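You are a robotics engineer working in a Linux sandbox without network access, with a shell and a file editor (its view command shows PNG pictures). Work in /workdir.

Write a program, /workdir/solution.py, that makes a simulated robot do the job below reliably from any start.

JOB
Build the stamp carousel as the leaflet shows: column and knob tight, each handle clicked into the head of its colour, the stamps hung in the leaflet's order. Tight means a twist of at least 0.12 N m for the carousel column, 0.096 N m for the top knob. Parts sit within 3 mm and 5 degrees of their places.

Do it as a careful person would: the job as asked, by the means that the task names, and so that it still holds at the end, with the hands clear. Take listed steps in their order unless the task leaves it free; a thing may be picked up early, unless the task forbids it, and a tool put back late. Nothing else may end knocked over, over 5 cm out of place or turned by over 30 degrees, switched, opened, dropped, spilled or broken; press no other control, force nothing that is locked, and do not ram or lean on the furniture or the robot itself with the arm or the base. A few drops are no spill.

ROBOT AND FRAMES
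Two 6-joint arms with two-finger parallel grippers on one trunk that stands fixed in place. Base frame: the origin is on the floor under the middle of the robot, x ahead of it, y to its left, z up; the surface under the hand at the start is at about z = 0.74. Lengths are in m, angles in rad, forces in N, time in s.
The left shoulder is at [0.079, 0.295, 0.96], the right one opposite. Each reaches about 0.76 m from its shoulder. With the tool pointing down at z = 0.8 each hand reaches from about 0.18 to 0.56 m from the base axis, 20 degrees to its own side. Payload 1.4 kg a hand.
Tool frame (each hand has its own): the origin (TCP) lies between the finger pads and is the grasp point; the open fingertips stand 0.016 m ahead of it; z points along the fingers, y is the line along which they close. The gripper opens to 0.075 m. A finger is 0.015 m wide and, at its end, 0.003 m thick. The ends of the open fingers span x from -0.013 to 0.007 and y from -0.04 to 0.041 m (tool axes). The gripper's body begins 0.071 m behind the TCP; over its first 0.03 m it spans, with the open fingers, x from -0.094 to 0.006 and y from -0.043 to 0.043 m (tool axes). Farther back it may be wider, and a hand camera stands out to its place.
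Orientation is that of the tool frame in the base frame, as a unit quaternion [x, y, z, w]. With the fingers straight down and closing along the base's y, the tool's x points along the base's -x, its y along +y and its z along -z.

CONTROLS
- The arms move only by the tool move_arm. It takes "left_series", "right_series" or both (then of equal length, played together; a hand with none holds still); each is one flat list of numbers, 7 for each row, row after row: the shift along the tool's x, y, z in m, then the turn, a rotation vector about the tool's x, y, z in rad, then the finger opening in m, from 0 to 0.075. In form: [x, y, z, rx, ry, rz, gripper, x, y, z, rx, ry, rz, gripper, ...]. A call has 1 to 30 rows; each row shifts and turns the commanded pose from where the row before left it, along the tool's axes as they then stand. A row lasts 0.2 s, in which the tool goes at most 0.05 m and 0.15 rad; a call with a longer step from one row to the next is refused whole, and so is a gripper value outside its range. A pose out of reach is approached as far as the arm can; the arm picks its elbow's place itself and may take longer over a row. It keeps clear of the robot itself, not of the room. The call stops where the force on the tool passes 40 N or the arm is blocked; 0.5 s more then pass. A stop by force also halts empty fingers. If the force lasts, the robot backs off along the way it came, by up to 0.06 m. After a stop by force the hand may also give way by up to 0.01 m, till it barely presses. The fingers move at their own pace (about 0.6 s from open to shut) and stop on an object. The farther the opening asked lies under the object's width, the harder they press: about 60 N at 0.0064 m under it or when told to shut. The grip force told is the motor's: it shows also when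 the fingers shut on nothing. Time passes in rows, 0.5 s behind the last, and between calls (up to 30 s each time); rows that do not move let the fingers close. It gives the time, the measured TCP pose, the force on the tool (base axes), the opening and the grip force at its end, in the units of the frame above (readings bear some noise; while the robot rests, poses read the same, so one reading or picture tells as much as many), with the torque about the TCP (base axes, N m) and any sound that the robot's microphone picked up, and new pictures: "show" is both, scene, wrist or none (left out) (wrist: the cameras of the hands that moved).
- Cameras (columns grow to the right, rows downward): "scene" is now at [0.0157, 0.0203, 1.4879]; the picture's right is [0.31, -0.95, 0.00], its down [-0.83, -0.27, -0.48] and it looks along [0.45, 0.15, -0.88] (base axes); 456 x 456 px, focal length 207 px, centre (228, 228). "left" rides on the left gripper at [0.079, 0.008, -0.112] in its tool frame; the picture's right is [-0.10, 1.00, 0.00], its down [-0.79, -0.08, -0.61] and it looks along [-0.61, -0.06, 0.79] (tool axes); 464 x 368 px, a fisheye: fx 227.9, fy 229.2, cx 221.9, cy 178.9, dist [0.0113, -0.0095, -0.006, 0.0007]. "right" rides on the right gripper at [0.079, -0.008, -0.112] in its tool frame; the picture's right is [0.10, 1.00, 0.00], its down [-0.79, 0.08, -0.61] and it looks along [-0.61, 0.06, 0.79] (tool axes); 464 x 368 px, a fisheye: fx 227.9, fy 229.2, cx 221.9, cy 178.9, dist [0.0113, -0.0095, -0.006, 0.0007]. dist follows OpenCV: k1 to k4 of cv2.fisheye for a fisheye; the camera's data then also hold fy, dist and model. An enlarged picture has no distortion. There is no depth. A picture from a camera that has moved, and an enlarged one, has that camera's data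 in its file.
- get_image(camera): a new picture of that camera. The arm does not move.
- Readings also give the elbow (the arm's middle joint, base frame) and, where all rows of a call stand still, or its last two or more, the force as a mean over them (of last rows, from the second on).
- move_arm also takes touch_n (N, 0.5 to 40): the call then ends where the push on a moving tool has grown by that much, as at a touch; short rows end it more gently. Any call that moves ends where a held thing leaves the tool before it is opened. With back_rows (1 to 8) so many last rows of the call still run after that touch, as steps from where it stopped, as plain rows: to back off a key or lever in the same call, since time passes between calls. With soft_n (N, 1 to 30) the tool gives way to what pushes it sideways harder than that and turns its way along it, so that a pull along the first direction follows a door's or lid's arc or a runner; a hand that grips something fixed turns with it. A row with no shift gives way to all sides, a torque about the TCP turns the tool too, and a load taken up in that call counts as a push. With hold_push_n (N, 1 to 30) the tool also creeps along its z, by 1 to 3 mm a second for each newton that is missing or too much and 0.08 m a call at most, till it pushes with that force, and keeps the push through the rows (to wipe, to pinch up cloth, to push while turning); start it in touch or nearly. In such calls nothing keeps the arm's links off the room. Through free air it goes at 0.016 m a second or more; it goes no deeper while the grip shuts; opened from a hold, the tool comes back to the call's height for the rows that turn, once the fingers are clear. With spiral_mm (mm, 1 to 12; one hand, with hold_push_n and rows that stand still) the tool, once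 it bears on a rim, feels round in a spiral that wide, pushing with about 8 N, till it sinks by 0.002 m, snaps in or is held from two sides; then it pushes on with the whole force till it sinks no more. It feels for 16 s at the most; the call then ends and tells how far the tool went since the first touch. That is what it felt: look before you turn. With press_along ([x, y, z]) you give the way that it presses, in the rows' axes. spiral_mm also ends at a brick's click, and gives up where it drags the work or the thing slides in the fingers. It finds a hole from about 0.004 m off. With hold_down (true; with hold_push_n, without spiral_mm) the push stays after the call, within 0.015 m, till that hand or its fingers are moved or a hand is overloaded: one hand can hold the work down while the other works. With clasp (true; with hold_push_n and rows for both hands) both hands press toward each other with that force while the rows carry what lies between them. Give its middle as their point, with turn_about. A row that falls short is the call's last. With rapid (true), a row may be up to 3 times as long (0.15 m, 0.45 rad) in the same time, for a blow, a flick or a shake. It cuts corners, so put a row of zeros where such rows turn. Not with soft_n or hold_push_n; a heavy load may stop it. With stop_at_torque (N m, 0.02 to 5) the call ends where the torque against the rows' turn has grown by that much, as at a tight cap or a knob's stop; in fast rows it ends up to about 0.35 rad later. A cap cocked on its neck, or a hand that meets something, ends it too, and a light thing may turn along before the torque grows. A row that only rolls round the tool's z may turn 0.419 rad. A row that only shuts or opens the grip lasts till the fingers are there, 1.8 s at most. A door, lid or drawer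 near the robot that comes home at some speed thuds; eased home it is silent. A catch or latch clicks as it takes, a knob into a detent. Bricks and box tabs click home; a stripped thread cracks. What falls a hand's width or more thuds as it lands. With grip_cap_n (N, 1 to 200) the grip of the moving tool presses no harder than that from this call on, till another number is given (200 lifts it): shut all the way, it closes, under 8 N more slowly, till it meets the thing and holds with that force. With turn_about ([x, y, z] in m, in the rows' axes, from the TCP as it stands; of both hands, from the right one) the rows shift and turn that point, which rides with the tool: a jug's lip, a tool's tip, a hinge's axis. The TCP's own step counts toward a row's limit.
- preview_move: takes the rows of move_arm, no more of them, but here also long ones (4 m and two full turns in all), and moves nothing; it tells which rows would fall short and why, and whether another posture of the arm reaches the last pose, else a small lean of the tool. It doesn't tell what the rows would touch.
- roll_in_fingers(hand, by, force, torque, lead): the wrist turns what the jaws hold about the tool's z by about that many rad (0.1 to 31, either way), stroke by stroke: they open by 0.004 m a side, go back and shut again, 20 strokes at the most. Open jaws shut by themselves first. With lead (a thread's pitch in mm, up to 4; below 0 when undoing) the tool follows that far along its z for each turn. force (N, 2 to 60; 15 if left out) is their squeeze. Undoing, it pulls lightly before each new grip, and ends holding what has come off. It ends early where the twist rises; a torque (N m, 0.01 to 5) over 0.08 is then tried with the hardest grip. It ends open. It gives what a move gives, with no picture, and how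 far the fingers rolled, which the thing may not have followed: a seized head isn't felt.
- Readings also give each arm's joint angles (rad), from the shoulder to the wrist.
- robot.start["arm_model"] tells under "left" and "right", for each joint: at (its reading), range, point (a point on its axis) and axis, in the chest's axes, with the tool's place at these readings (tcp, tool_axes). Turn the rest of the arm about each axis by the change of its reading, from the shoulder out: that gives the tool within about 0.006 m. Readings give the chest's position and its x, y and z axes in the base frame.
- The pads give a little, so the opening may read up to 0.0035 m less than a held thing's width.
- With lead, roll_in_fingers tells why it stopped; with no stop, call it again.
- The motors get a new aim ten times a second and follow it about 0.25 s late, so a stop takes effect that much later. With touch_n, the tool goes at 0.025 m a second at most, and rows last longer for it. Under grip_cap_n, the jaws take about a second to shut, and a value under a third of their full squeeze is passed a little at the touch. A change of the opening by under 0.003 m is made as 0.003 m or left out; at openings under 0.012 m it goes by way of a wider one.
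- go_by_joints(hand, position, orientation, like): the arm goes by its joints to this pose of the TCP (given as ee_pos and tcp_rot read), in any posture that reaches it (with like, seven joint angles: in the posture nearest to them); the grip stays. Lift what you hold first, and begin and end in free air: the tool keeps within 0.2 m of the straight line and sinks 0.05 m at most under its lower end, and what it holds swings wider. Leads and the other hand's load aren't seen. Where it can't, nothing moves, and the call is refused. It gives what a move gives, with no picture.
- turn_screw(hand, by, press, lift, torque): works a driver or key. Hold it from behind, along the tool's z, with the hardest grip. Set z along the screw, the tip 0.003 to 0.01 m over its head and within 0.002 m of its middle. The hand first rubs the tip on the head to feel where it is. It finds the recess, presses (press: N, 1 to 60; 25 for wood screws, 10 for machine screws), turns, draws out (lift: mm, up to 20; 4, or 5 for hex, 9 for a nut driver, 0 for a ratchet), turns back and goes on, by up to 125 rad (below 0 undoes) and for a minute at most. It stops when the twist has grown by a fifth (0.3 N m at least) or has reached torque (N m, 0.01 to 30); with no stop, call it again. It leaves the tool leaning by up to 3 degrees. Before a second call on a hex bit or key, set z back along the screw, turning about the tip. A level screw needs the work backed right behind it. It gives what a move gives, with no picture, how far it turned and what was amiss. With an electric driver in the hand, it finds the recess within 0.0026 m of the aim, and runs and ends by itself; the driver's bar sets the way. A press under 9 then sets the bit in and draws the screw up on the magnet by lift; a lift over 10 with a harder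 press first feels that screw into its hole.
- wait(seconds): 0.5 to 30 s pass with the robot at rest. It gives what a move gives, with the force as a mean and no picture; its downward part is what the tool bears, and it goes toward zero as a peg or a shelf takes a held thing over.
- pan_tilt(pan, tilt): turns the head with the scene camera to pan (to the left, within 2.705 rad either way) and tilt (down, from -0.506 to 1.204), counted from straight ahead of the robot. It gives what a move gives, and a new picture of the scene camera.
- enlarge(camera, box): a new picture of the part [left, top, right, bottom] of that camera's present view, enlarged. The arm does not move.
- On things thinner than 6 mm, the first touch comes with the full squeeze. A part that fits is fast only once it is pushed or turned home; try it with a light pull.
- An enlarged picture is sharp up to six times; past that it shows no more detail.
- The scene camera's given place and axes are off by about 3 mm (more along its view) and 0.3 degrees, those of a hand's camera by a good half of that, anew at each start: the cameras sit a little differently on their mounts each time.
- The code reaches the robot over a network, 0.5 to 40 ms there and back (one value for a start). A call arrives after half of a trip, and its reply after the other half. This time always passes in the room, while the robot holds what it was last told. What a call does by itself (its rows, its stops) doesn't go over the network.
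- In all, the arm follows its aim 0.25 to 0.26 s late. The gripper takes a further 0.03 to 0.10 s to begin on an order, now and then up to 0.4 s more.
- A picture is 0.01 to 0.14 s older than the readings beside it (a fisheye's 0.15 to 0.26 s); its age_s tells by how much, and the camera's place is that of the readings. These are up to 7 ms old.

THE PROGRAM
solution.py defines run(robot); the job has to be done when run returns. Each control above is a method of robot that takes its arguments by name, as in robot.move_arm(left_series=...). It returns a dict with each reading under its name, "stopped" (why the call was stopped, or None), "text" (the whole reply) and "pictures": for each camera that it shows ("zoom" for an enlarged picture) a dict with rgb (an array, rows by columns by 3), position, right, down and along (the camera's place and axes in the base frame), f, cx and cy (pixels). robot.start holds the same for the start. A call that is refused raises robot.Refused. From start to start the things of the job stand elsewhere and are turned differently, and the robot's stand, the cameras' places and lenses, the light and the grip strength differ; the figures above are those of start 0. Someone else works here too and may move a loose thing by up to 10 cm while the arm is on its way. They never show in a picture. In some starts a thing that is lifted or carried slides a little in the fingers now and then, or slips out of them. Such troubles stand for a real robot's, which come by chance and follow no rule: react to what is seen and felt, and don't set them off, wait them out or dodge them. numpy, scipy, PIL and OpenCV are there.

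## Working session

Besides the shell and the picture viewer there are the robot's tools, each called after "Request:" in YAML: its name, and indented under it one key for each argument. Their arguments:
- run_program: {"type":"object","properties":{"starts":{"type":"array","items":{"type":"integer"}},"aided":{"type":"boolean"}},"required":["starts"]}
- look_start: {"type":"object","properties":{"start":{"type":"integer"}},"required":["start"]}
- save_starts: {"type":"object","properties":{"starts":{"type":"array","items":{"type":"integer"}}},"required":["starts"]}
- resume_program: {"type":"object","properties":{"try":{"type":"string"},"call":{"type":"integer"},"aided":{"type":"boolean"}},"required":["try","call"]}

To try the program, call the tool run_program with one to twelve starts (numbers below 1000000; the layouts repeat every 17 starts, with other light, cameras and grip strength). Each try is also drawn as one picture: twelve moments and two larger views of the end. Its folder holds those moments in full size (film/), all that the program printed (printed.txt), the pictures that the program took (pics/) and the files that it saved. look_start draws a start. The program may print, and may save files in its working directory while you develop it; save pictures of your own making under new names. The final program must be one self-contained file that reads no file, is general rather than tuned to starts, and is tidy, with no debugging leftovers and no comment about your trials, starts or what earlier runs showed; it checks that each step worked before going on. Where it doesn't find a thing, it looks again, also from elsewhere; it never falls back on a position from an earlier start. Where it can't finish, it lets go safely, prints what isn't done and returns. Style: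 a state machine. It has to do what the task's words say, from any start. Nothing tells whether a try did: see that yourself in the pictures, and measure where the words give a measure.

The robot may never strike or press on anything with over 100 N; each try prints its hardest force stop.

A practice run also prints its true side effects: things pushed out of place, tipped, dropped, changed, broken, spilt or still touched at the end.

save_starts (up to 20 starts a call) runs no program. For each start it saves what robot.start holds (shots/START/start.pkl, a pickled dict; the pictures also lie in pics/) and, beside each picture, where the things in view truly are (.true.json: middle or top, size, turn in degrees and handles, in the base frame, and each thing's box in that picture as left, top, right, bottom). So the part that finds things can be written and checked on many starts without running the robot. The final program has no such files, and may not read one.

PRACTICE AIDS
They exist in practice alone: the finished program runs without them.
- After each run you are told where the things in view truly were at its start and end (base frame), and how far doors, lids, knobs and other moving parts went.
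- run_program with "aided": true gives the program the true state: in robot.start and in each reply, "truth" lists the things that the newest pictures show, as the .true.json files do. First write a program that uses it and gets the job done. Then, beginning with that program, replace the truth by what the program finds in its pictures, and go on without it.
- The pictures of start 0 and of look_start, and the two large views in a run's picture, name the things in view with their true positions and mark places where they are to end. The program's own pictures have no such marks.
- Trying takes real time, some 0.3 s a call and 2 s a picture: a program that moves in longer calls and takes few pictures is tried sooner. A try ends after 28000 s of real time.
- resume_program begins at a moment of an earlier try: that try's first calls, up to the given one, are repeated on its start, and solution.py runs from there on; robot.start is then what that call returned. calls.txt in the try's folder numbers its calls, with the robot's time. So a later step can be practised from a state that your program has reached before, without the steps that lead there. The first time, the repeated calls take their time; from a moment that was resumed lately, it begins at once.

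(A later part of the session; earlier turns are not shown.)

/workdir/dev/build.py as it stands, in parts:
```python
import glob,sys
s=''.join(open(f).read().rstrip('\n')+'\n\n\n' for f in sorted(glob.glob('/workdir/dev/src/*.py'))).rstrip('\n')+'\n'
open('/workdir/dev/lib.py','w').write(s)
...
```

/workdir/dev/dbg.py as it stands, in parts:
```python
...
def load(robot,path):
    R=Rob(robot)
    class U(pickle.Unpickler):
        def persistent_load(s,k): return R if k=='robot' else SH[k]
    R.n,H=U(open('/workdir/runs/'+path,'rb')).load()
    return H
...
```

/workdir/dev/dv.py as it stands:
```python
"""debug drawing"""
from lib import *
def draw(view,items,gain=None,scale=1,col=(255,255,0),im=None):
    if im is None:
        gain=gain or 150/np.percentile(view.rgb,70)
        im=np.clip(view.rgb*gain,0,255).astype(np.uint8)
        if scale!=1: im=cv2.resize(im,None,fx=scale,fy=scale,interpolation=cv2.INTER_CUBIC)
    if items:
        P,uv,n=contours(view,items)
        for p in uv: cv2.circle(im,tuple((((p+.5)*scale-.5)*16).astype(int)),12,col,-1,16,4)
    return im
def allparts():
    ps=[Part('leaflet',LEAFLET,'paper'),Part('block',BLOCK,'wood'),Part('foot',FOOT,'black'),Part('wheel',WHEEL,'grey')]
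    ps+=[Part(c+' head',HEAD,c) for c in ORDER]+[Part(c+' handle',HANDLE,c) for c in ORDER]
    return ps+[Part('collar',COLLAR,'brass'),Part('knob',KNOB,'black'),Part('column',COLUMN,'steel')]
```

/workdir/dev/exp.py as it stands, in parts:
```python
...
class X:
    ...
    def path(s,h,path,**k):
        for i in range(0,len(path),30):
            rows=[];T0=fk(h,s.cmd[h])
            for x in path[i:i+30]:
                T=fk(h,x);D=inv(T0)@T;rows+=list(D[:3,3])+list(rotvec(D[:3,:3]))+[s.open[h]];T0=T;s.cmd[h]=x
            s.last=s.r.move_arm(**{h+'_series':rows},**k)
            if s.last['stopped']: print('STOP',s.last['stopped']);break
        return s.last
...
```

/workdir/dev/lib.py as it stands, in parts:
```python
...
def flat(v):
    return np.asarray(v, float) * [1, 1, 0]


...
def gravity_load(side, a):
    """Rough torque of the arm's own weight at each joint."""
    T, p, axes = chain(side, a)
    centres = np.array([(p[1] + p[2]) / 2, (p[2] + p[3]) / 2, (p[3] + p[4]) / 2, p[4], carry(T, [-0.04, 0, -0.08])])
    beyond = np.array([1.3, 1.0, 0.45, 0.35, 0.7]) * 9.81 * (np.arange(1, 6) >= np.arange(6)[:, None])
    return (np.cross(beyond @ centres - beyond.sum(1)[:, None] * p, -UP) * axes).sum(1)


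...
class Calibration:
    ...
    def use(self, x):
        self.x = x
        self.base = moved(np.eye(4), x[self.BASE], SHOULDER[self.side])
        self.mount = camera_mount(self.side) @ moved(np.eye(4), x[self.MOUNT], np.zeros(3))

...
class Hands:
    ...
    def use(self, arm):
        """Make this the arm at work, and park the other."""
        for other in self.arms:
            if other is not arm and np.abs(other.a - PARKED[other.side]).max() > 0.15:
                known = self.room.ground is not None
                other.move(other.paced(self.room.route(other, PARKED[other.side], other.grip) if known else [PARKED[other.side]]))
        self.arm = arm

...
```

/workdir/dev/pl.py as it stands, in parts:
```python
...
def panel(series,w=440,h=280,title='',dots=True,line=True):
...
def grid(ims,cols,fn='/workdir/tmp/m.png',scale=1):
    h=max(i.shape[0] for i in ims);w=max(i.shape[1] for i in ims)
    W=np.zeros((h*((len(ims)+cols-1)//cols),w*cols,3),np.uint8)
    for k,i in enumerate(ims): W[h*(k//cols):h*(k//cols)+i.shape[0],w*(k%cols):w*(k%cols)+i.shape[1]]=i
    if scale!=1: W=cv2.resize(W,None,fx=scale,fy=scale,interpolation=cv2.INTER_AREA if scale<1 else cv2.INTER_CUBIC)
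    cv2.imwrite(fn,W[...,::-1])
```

```bash
cd /workdir/dev; cat > fr.py <<'EOF'
import sys; sys.path.insert(0,'/workdir/dev')
from dbg import *
import matplotlib; matplotlib.use('Agg'); import matplotlib.pyplot as plt
D=[]
for s in (1,2,3):
    for e in pickle.load(open('/workdir/runs/043_start%d/fric.pkl'%s,'rb')):
        e['s']=s;D.append(e)
print(len(D))
fig,ax=plt.subplots(2,3,figsize=(15,9))
for j in range(6):
    for s,c in zip((1,2,3),'rgb'):
        for side,m in (('left','o'),('right','x')):
            E=[e for e in D if e['s']==s and e['side']==side and abs(e['run'][j])>.008]
            g=np.array([gravity_load(side,e['q'])[j if j else 1] for e in E]);need=np.array([e['short'][j]+e['lead'][0 if e['run'][j]>0 else 1][j] for e in E])
            ax.flat[j].plot(g,need*1e3,c+m,ms=4)
    ax.flat[j].set_title('J%d'%(j+1));ax.flat[j].grid()
plt.tight_layout();plt.savefig('/workdir/tmp/fr.png',dpi=70)
EOF
python3 fr.py
```

```text
Traceback (most recent call last):
  File "/workdir/dev/fr.py", line 3, in <module>
    import matplotlib; matplotlib.use('Agg'); import matplotlib.pyplot as plt
    ^^^^^^^^^^^^^^^^^
ModuleNotFoundError: No module named 'matplotlib'
```

```bash
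cd /workdir/dev; cat pl.py
```

```text
"""tiny plotting helper"""
import numpy as np, cv2
COL=[(255,0,0),(0,150,0),(0,0,255),(200,0,200),(0,160,160),(0,0,0),(255,128,0)]
def panel(series,w=440,h=280,title='',dots=True,line=True):
    im=np.full((h,w,3),255,np.uint8)
    X=np.concatenate([np.asarray(s[0],float) for s in series]);Y=np.concatenate([np.asarray(s[1],float) for s in series])
    x0,x1,y0,y1=X.min(),X.max()+1e-12,Y.min(),Y.max()+1e-12
    f=lambda x,y:(int(50+(x-x0)/(x1-x0)*(w-60)),int(h-20-(y-y0)/(y1-y0)*(h-40)))
    for t in np.linspace(y0,y1,5):
        cv2.line(im,f(x0,t),f(x1,t),(225,225,225));cv2.putText(im,'%.3g'%t,(0,f(x0,t)[1]+4),0,.35,(0,0,0))
    for t in np.linspace(x0,x1,5): cv2.putText(im,'%.3g'%t,(f(t,y0)[0]-15,h-5),0,.35,(0,0,0))
    if y0<0<y1: cv2.line(im,f(x0,0),f(x1,0),(150,150,150))
    for k,(x,y) in enumerate(series):
        P=[f(a,b) for a,b in zip(x,y)]
        if line: cv2.polylines(im,[np.array(P)],False,COL[k%7],1,16)
        if dots:
            for p in P: cv2.circle(im,p,2,COL[k%7],-1)
    cv2.putText(im,title,(60,13),0,.45,(0,0,0))
    return im
def grid(ims,cols,fn='/workdir/tmp/m.png',scale=1):
    h=max(i.shape[0] for i in ims);w=max(i.shape[1] for i in ims)
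    W=np.zeros((h*((len(ims)+cols-1)//cols),w*cols,3),np.uint8)
    for k,i in enumerate(ims): W[h*(k//cols):h*(k//cols)+i.shape[0],w*(k%cols):w*(k%cols)+i.shape[1]]=i
    if scale!=1: W=cv2.resize(W,None,fx=scale,fy=scale,interpolation=cv2.INTER_AREA if scale<1 else cv2.INTER_CUBIC)
    cv2.imwrite(fn,W[...,::-1])
```

```bash
cd /workdir/dev; cat > fr.py <<'EOF'
import sys; sys.path.insert(0,'/workdir/dev')
from dbg import *
from pl import *
D=[]
for s in (1,2,3):
    for e in pickle.load(open('/workdir/runs/043_start%d/fric.pkl'%s,'rb')):
        e['s']=s;D.append(e)
print(len(D));ims=[]
for j in range(6):
    S=[]
    for s in (1,2,3):
        for side in ('left','right'):
            E=[e for e in D if e['s']==s and e['side']==side and abs(e['run'][j])>.008]
            g=np.array([gravity_load(side,e['q'])[j if j else 1] for e in E]);need=np.array([e['short'][j]+e['lead'][0 if e['run'][j]>0 else 1][j] for e in E])
            S.append((g,need*1e3))
    ims.append(panel(S,500,380,'J%d'%(j+1),line=False))
grid(ims,3)
EOF
python3 fr.py
```

```text
534
```

View /workdir/tmp/m.png

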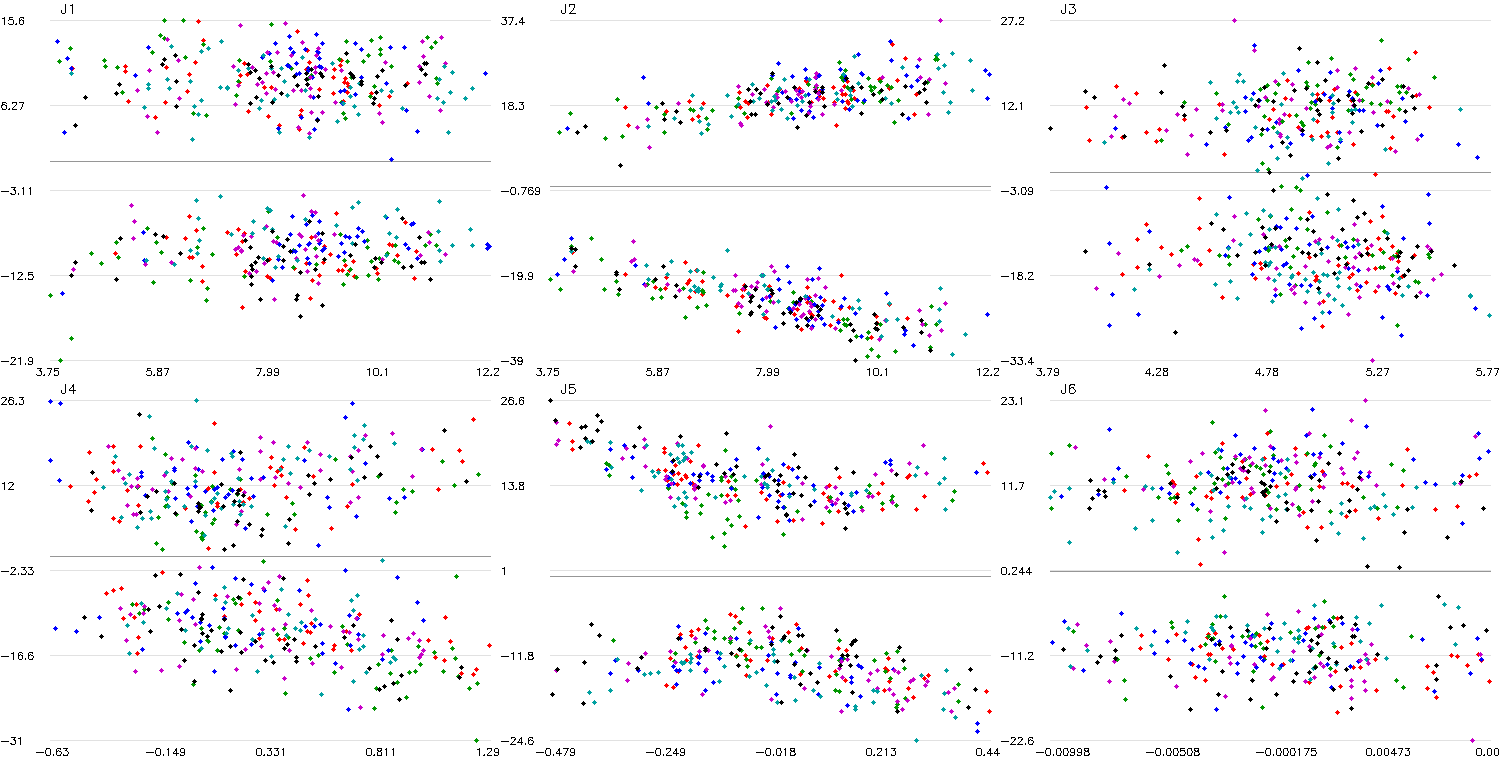

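```bash
cd /workdir/dev; cat > fr.py <<'EOF'
import sys; sys.path.insert(0,'/workdir/dev')
from dbg import *
from pl import *
np.set_printoptions(precision=2)
D=[]
for s in (1,2,3):
    for e in pickle.load(open('/workdir/runs/043_start%d/fric.pkl'%s,'rb')):
        e['s']=s;D.append(e)
ims=[]
for j in range(6):
  for kind in ('short','long'):
    E=[e for e in D if abs(e['run'][j])>.008 and (len(e['path'])==5)==(kind=='short')]
    g=np.array([gravity_load(e['side'],e['q'])[j] for e in E]);sg=np.array([np.sign(e['run'][j]) for e in E])
    need=np.array([e['short'][j]+e['lead'][0 if e['run'][j]>0 else 1][j] for e in E])*1e3
    grp=np.array([(e['s']-1)*2+(e['side']=='right') for e in E]);G=np.eye(6)[grp]
    X=np.c_[sg,sg*np.abs(g),1+0*g,g]
    x=np.linalg.lstsq(X,need,rcond=1e-3)[0];r=need-X@x
    X2=np.c_[X[:,[1,3]],G,G*sg[:,None]];x2=np.linalg.lstsq(X2,need,rcond=1e-4)[0];r2=need-X2@x2
    print('J%d'%(j+1),kind,len(E),x,'rms %.1f'%r.std(),'| per arm rms %.1f'%r2.std(),'mid',x2[2:8]-x2[2:8].mean(),'half',x2[8:]-x2[8:].mean())
    if kind=='short':
        run=np.array([e['run'][j] for e in E]);ims.append(panel([(run*1e3,r2)],500,380,'J%d'%(j+1),line=False))
grid(ims,3)
EOF
python3 fr.py
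```

```text
J1 short 393 [ 9.54  0.   -0.22  0.  ] rms 2.6 | per arm rms 2.4 mid [-0.8   0.39  0.61  0.37  0.17 -0.74] half [ 0.4   1.15  0.04 -0.21 -1.63  0.24]
J1 long 135 [ 9.49  0.   -0.8   0.  ] rms 3.1 | per arm rms 2.8 mid [-0.05 -0.8   0.75 -0.13  1.02 -0.78] half [-0.61  2.35 -0.8  -0.48 -1.39  0.93]
J2 short 382 [ 7.53  1.87 -0.71 -0.29] rms 3.3 | per arm rms 3.1 mid [-0.   -0.83  1.09  0.51  0.65 -1.42] half [-0.25  0.96  0.44 -0.63 -0.61  0.08]
J2 long 131 [ 6.26  1.97 -1.36 -0.24] rms 3.9 | per arm rms 3.6 mid [-0.17 -1.49  0.38  0.82  0.84 -0.38] half [ 0.63  1.79 -0.34 -0.26 -1.79 -0.03]
J3 short 377 [ 2.53  2.15 -1.99 -0.09] rms 5.2 | per arm rms 4.9 mid [-0.77  2.04 -1.4  -0.12 -1.82  2.07] half [-0.58 -0.19  0.5   1.2  -0.   -0.94]
J3 long 136 [ 9.35  0.85 -1.41 -0.12] rms 5.7 | per arm rms 5.5 mid [-0.41  1.99 -1.1  -0.15 -1.15  0.81] half [ 1.19  0.2  -1.74  0.4  -0.36  0.31]
J4 short 382 [10.16  5.51  0.31 -1.08] rms 4.7 | per arm rms 4.4 mid [ 1.58 -2.51  1.22  1.04  0.88 -2.21] half [-1.23 -0.46  0.45  0.65  0.97 -0.39]
J4 long 135 [ 9.99  7.51 -0.75  0.53] rms 5.1 | per arm rms 4.8 mid [ 0.31 -1.73  1.42  0.98  1.23 -2.21] half [-0.27 -0.11 -0.86  0.97 -0.81  1.08]
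J5 short 392 [11.2  13.79  0.31 -6.31] rms 2.8 | per arm rms 2.6 mid [ 0.26 -0.51 -0.28  0.06 -0.63  1.11] half [-0.62 -1.79  0.64  0.21  1.13  0.44]
J5 long 133 [12.31 10.52  0.55 -7.26] rms 3.3 | per arm rms 2.7 mid [ 0.66 -0.94 -0.27  0.07 -1.63  2.11] half [-0.8  -2.52  1.18  0.39  1.76  0.  ]
J6 short 389 [ 11.   -45.75   0.56  11.04] rms 3.3 | per arm rms 2.9 mid [-0.74  0.7   0.99 -0.06  0.01 -0.9 ] half [ 0.02 -0.35  1.13  1.7  -2.23 -0.27]
J6 long 135 [  12.66  -24.1     0.58 -126.5 ] rms 3.7 | per arm rms 3.3 mid [-0.49  0.87  1.64  0.77 -1.23 -1.56] half [ 0.37  0.64  1.35  1.03 -2.1  -1.3 ]
```

View /workdir/tmp/m.png

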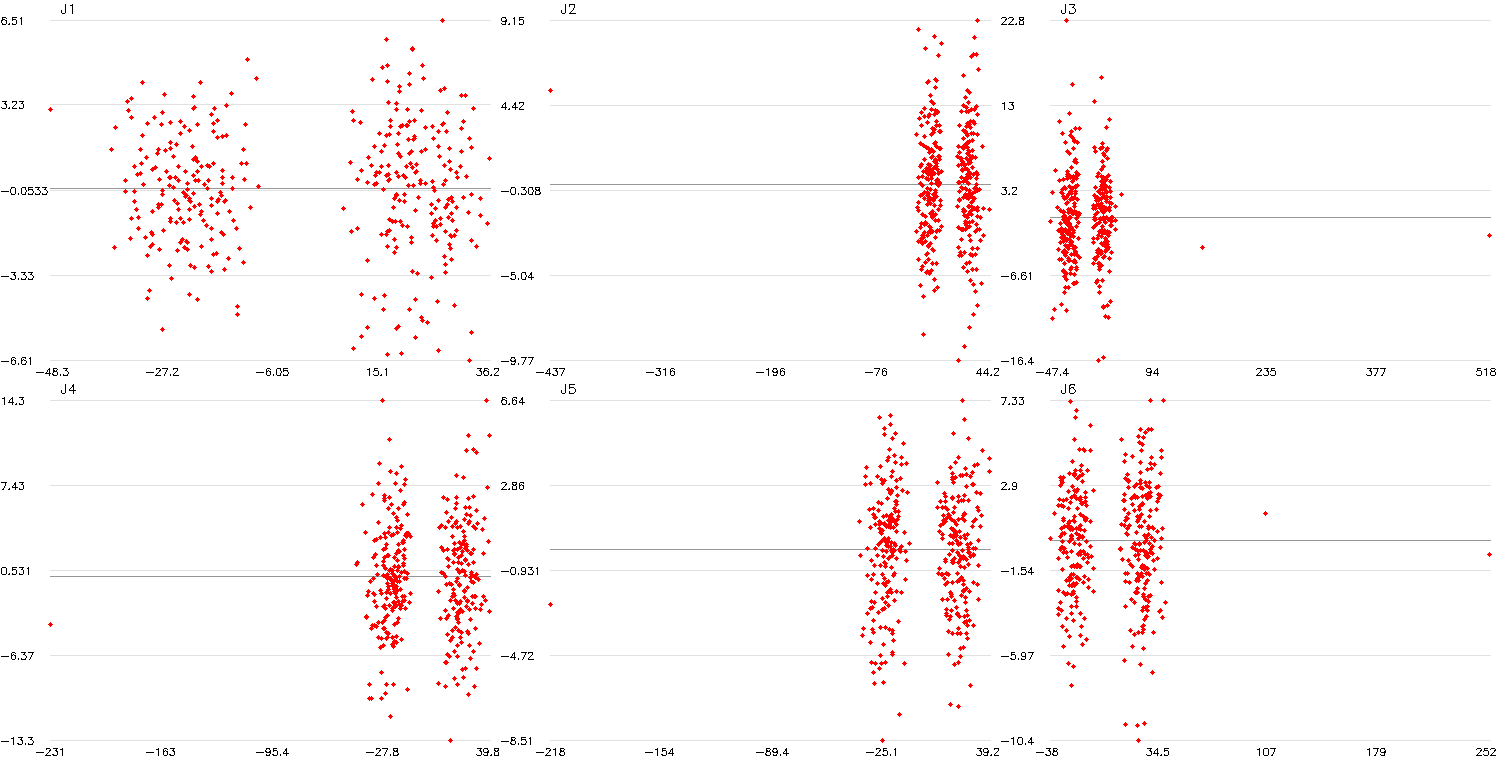

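```bash
cd /workdir/dev; cat > fr.py <<'EOF'
import sys; sys.path.insert(0,'/workdir/dev')
from dbg import *
from pl import *
np.set_printoptions(precision=2)
D=[]
for s in (1,2,3):
    for e in pickle.load(open('/workdir/runs/043_start%d/fric.pkl'%s,'rb')):
        e['s']=s;D.append(e)
ims=[]
for j in range(6):
    I=[i for i,e in enumerate(D) if abs(e['run'][j])>.008]
    E=[D[i] for i in I]
    g=np.array([gravity_load(e['side'],e['q'])[j] for e in E]);SG=np.array([np.sign(e['run']) for e in E]);sg=SG[:,j]
    need=np.array([e['short'][j]+e['lead'][0 if e['run'][j]>0 else 1][j] for e in E])*1e3
    grp=np.array([(e['s']-1)*2+(e['side']=='right') for e in E]);G=np.eye(6)[grp]
    X=np.c_[SG,sg*np.abs(g),1+0*g,g]
    x=np.linalg.lstsq(X,need,rcond=1e-3)[0];r=need-X@x
    R=dict(zip(I,r));S=dict(zip(I,sg))
    def cor(k,same):
        P=np.array([(R[i],R[i+k]) for i in I if i+k in R and len(D[i+k]['path'])==5 and (k==1 or len(D[i+1]['path'])==5) and (S[i]==S[i+k])==same]);return np.corrcoef(P.T)[0,1],len(P)
    print('J%d'%(j+1),x,'rms %.1f'%r.std(),'next same %.2f (%d) opp %.2f (%d) 2nd same %.2f (%d)'%(*cor(1,True),*cor(1,False),*cor(2,True)))
    q=np.array([e['q'][j] for e in E]);best=[]
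    for gi in range(6):
        m=grp==gi;fs=np.arange(2,400,.25);row=[]
        for nm,y in (('mid',r[m]),('half',(r*sg)[m])):
            y=y-y.mean();p=np.abs(np.exp(1j*fs[:,None]*q[m])@y)*2/m.sum();row.append('%s f%.1f a%.1f'%(nm,fs[p.argmax()],p.max()))
        best.append(' '.join(row))
    print('    ',' | '.join(best))
EOF
python3 fr.py
```

```text
J1 [ 9.55 -0.14 -0.07 -0.13 -0.01 -0.05  0.   -0.38  0.  ] rms 2.7 next same 0.22 (122) opp 0.04 (267) 2nd same 0.09 (134)
     mid f220.0 a1.0 half f102.0 a1.2 | mid f328.2 a1.6 half f106.5 a1.4 | mid f271.2 a1.4 half f149.2 a1.6 | mid f294.8 a1.7 half f93.8 a1.7 | mid f178.0 a1.2 half f20.5 a1.4 | mid f3.8 a1.1 half f321.5 a1.1
J2 [ 0.17  7.23  0.01  0.09 -0.2   0.25  1.89 -0.74 -0.3 ] rms 3.4 next same 0.16 (114) opp 0.12 (252) 2nd same 0.29 (128)
     mid f36.0 a1.4 half f161.2 a1.2 | mid f13.0 a2.0 half f324.5 a1.8 | mid f105.2 a1.9 half f175.5 a2.1 | mid f47.5 a1.7 half f130.5 a1.4 | mid f27.5 a1.4 half f92.5 a1.7 | mid f91.0 a1.4 half f126.2 a1.6
J3 [-0.08 -0.12  4.16 -0.69  0.26 -0.3   1.82  0.07 -0.48] rms 5.3 next same 0.30 (140) opp 0.25 (222) 2nd same 0.27 (102)
     mid f68.2 a2.4 half f283.2 a2.0 | mid f8.2 a3.2 half f169.0 a2.7 | mid f63.5 a3.1 half f248.2 a2.9 | mid f341.5 a2.9 half f194.2 a2.5 | mid f367.8 a2.8 half f286.0 a3.8 | mid f17.0 a2.0 half f207.8 a2.8
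J4 [ 0.09 -0.18  0.26 10.1  -0.25  0.16  5.97  0.08 -0.98] rms 4.8 next same 0.38 (124) opp 0.24 (248) 2nd same 0.30 (128)
     mid f317.5 a2.3 half f99.8 a2.2 | mid f295.8 a2.6 half f67.8 a2.6 | mid f210.0 a2.7 half f303.8 a3.0 | mid f12.8 a2.3 half f337.2 a2.4 | mid f284.2 a3.0 half f352.2 a2.4 | mid f204.2 a2.8 half f260.8 a2.4
J5 [-0.14  0.16  0.26  0.22 11.54 -0.11 12.94  0.41 -6.61] rms 2.9 next same 0.29 (130) opp -0.10 (254) 2nd same 0.39 (129)
     mid f231.0 a1.3 half f14.2 a1.2 | mid f97.0 a1.9 half f91.8 a1.6 | mid f396.8 a1.4 half f387.8 a1.3 | mid f9.2 a1.1 half f342.8 a1.4 | mid f217.5 a1.4 half f298.0 a1.7 | mid f373.5 a1.5 half f293.8 a1.4
J6 [  0.25  -0.23   0.06   0.05   0.14  11.42 -47.26   0.52 -27.23] rms 3.5 next same 0.37 (125) opp -0.03 (259) 2nd same 0.15 (133)
     mid f275.8 a1.6 half f396.8 a1.7 | mid f313.2 a2.0 half f81.8 a1.8 | mid f61.8 a1.6 half f3.5 a1.7 | mid f5.2 a2.0 half f160.2 a2.3 | mid f221.5 a2.0 half f218.0 a1.4 | mid f247.8 a1.8 half f346.2 a1.8
```

View /workdir/tmp/lay0.png

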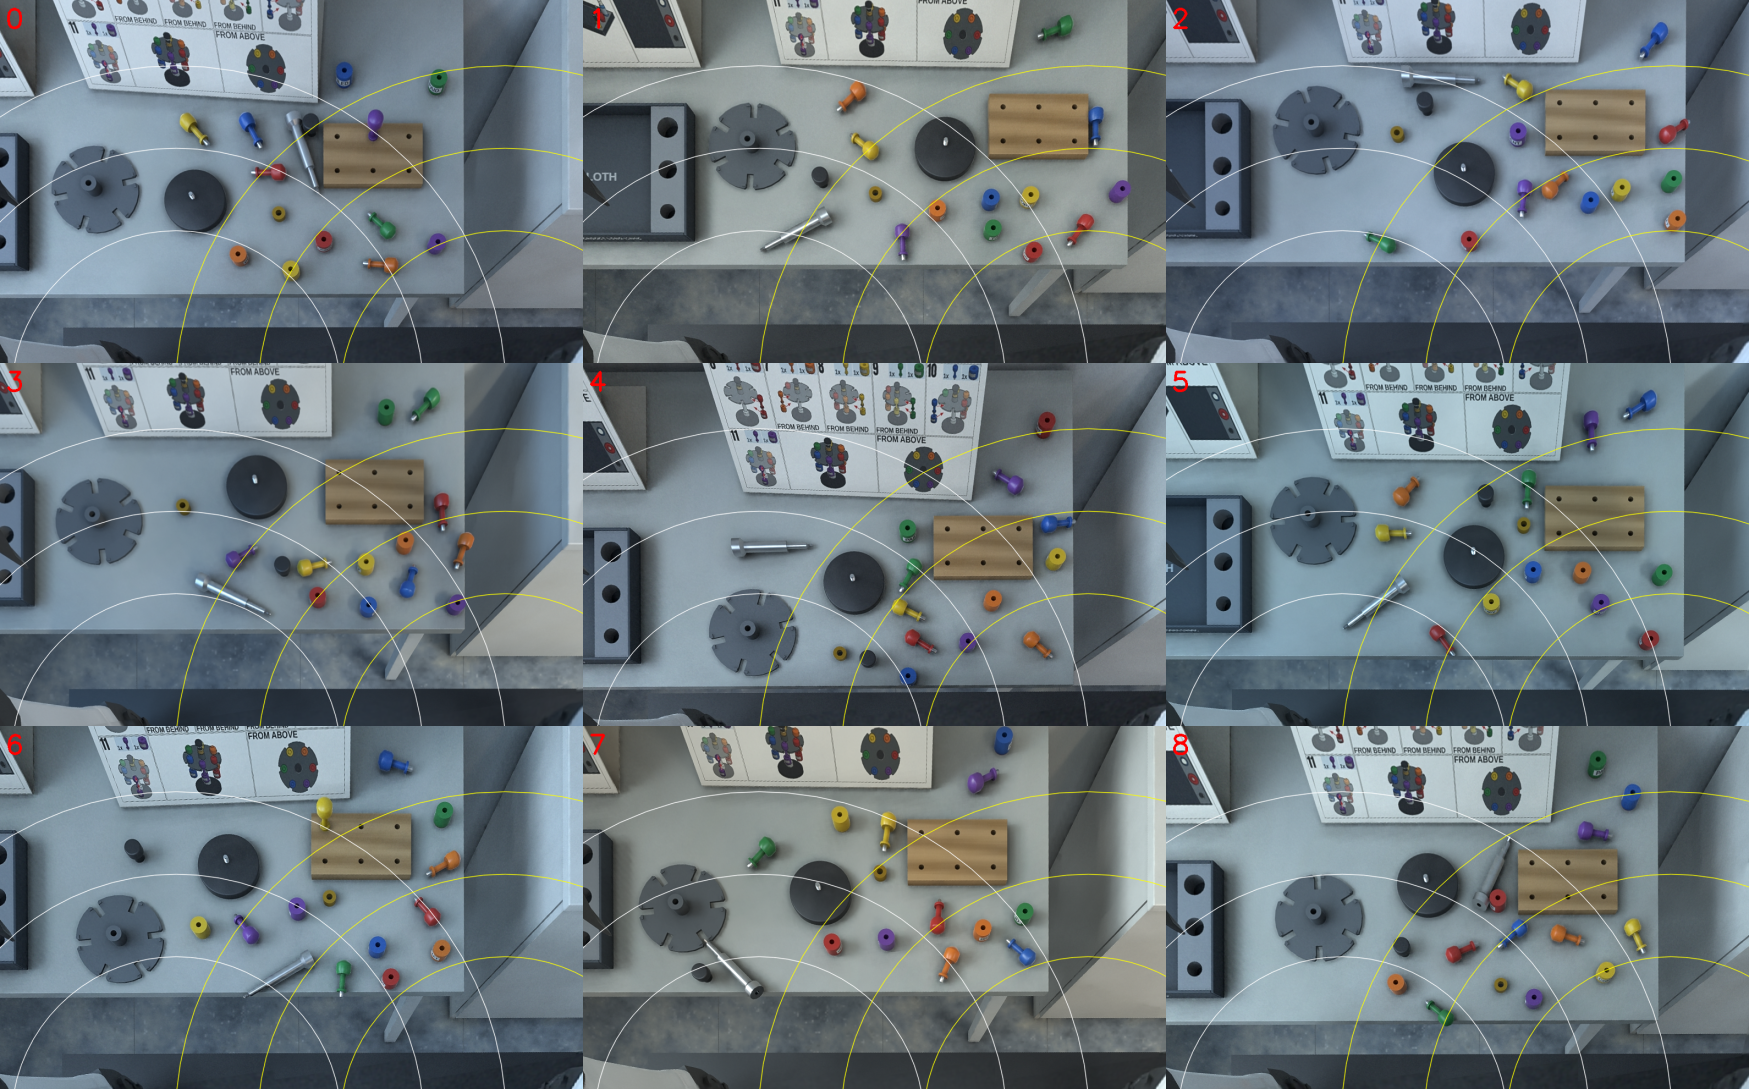

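View /workdir/tmp/lay1.png

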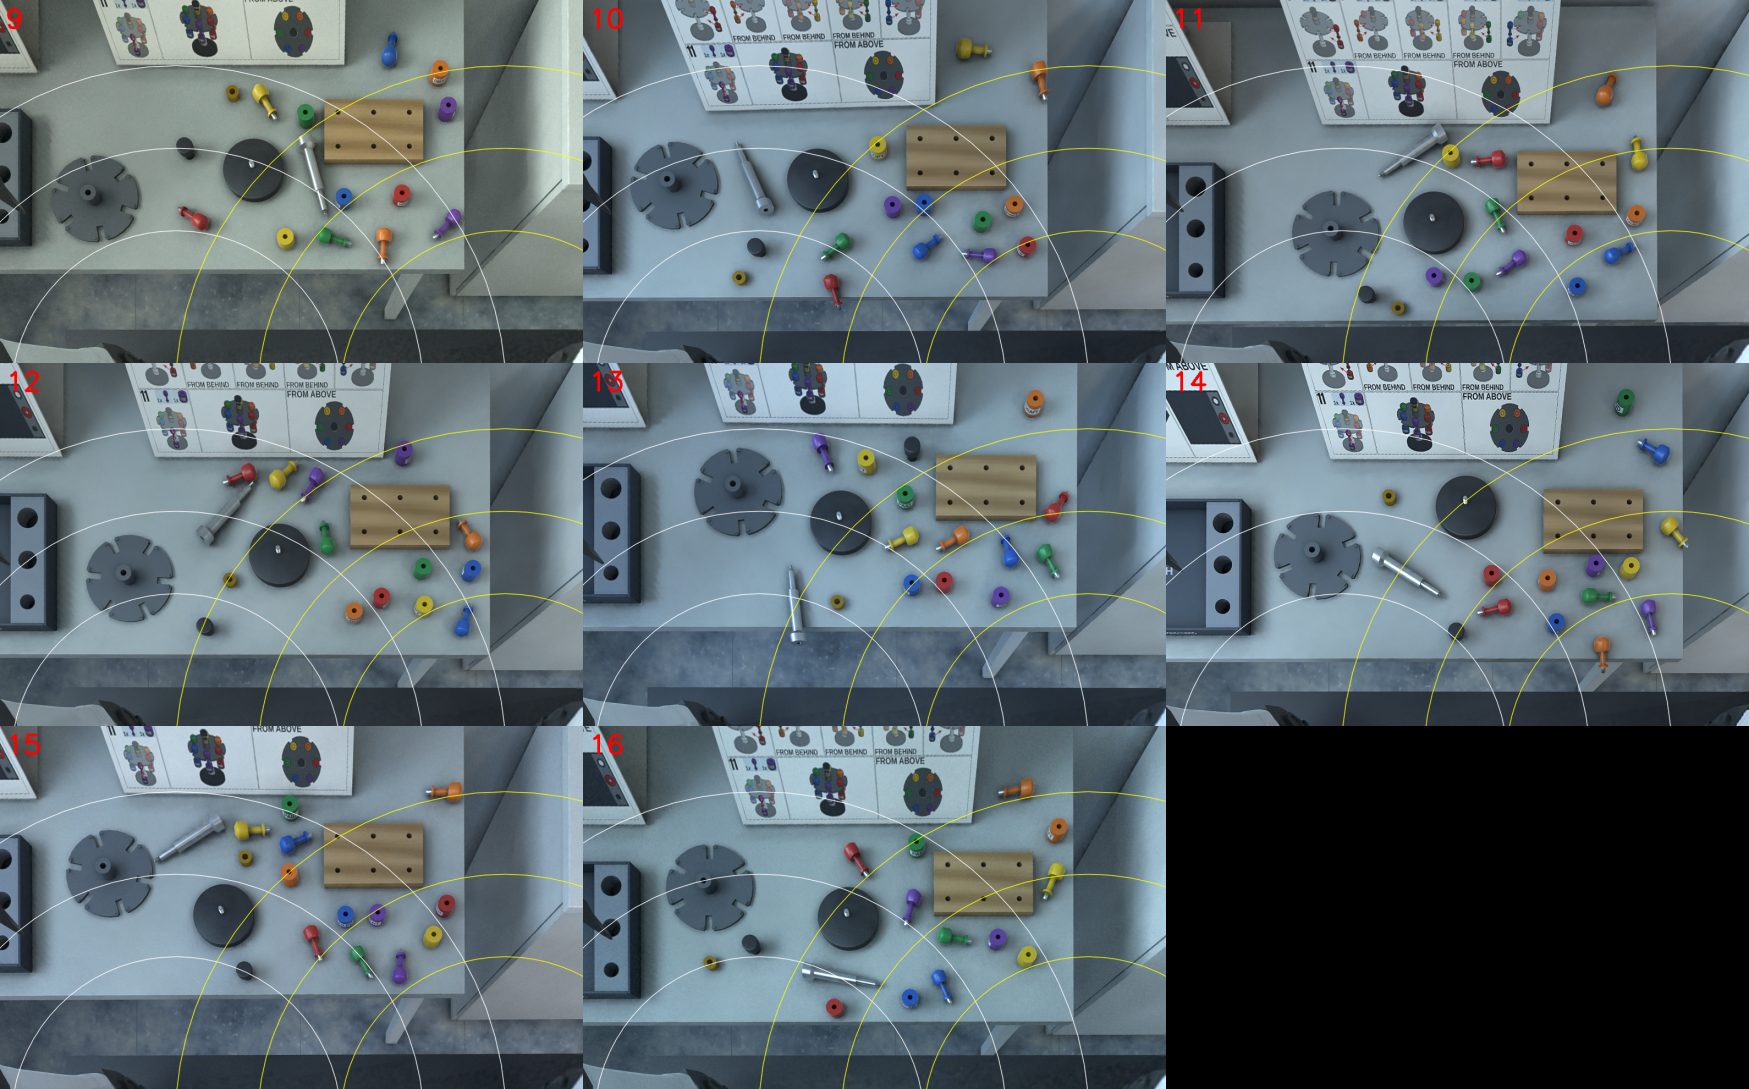

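```bash
cd /workdir/dev; cat lay.py t3.py; ls ../tmp | head -80
```

```text
from dv import *; from ds import *; from pl import *
import sys
ims=[]
for s in map(int,sys.argv[1:]):
    L=load(s); P=Plan([View(p) for p in L if p['tag'] in('wide','map','leaflet')])
    im=draw(P,[])
    for h in SHOULDER:
        c=P.project(SHOULDER[h]*[1,1,0]+.75*UP)
        for r in (.3,.45,.6): cv2.circle(im,tuple(c.astype(int)),int(r*1000),(255,255,255) if h=='left' else (255,255,0),1,16)
    im=im[200:860,20:1080].copy();cv2.putText(im,str(s),(10,50),0,1.6,(255,0,0),3)
    ims.append(im)
grid(ims,3,scale=.55)
from lib import *
import pickle,sys,time
class Fake: pass
def setup(s):
    R=Room()
    for n,T in pickle.load(open('/workdir/tmp/map_%d.pkl'%s,'rb')): R[n].T=T
    R.stake_out(); arms=[]
    st=pickle.load(open('/workdir/shots/%d/start.pkl'%s,'rb'));f=Fake();f.start=st
    for h in('left','right'):
        A=Arm(f,h);A.cal.use(pickle.load(open('/workdir/tmp/cal_%d.pkl'%s,'rb'))[h][1]);arms.append(A)
    return R,arms
if __name__=='__main__':
  for s in map(int,sys.argv[1:]):
    R,arms=setup(s);out=[];t=time.time()
    for p in list(R.parts.values())[2:]:
        best=(-9,)
        for A in arms:
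            for k in range(len(GRIPS[p.shape])):
                for l in LEANS:
                    m=R.rate(Grasp(A,p.shape,k,l),p.T)
                    best=max(best,(m.max(),A.side[0],k,round(np.degrees(l)),m.argmax()*10))
        if best[0]<-1.2: out.append('%s %.1f %s'%(p.name,best[0],best[1:]))
    print(s,'%.0fs'%(time.time()-t),out)
a.txt
b.txt
cal_0.pkl
cal_1.pkl
cal_10.pkl
cal_11.pkl
cal_12.pkl
cal_13.pkl
cal_14.pkl
cal_15.pkl
cal_16.pkl
cal_2.pkl
cal_3.pkl
cal_4.pkl
cal_5.pkl
cal_6.pkl
cal_7.pkl
cal_8.pkl
cal_9.pkl
colb.pkl
det.txt
init.pkl
lay0.png
lay1.png
loc1.pkl
m.png
m1.png
m2.png
map1.pkl
map_0.pkl
map_1.pkl
map_10.pkl
map_11.pkl
map_12.pkl
map_13.pkl
map_14.pkl
map_15.pkl
map_16.pkl
map_2.pkl
map_3.pkl
map_4.pkl
map_5.pkl
map_6.pkl
map_7.pkl
map_8.pkl
map_9.pkl
```

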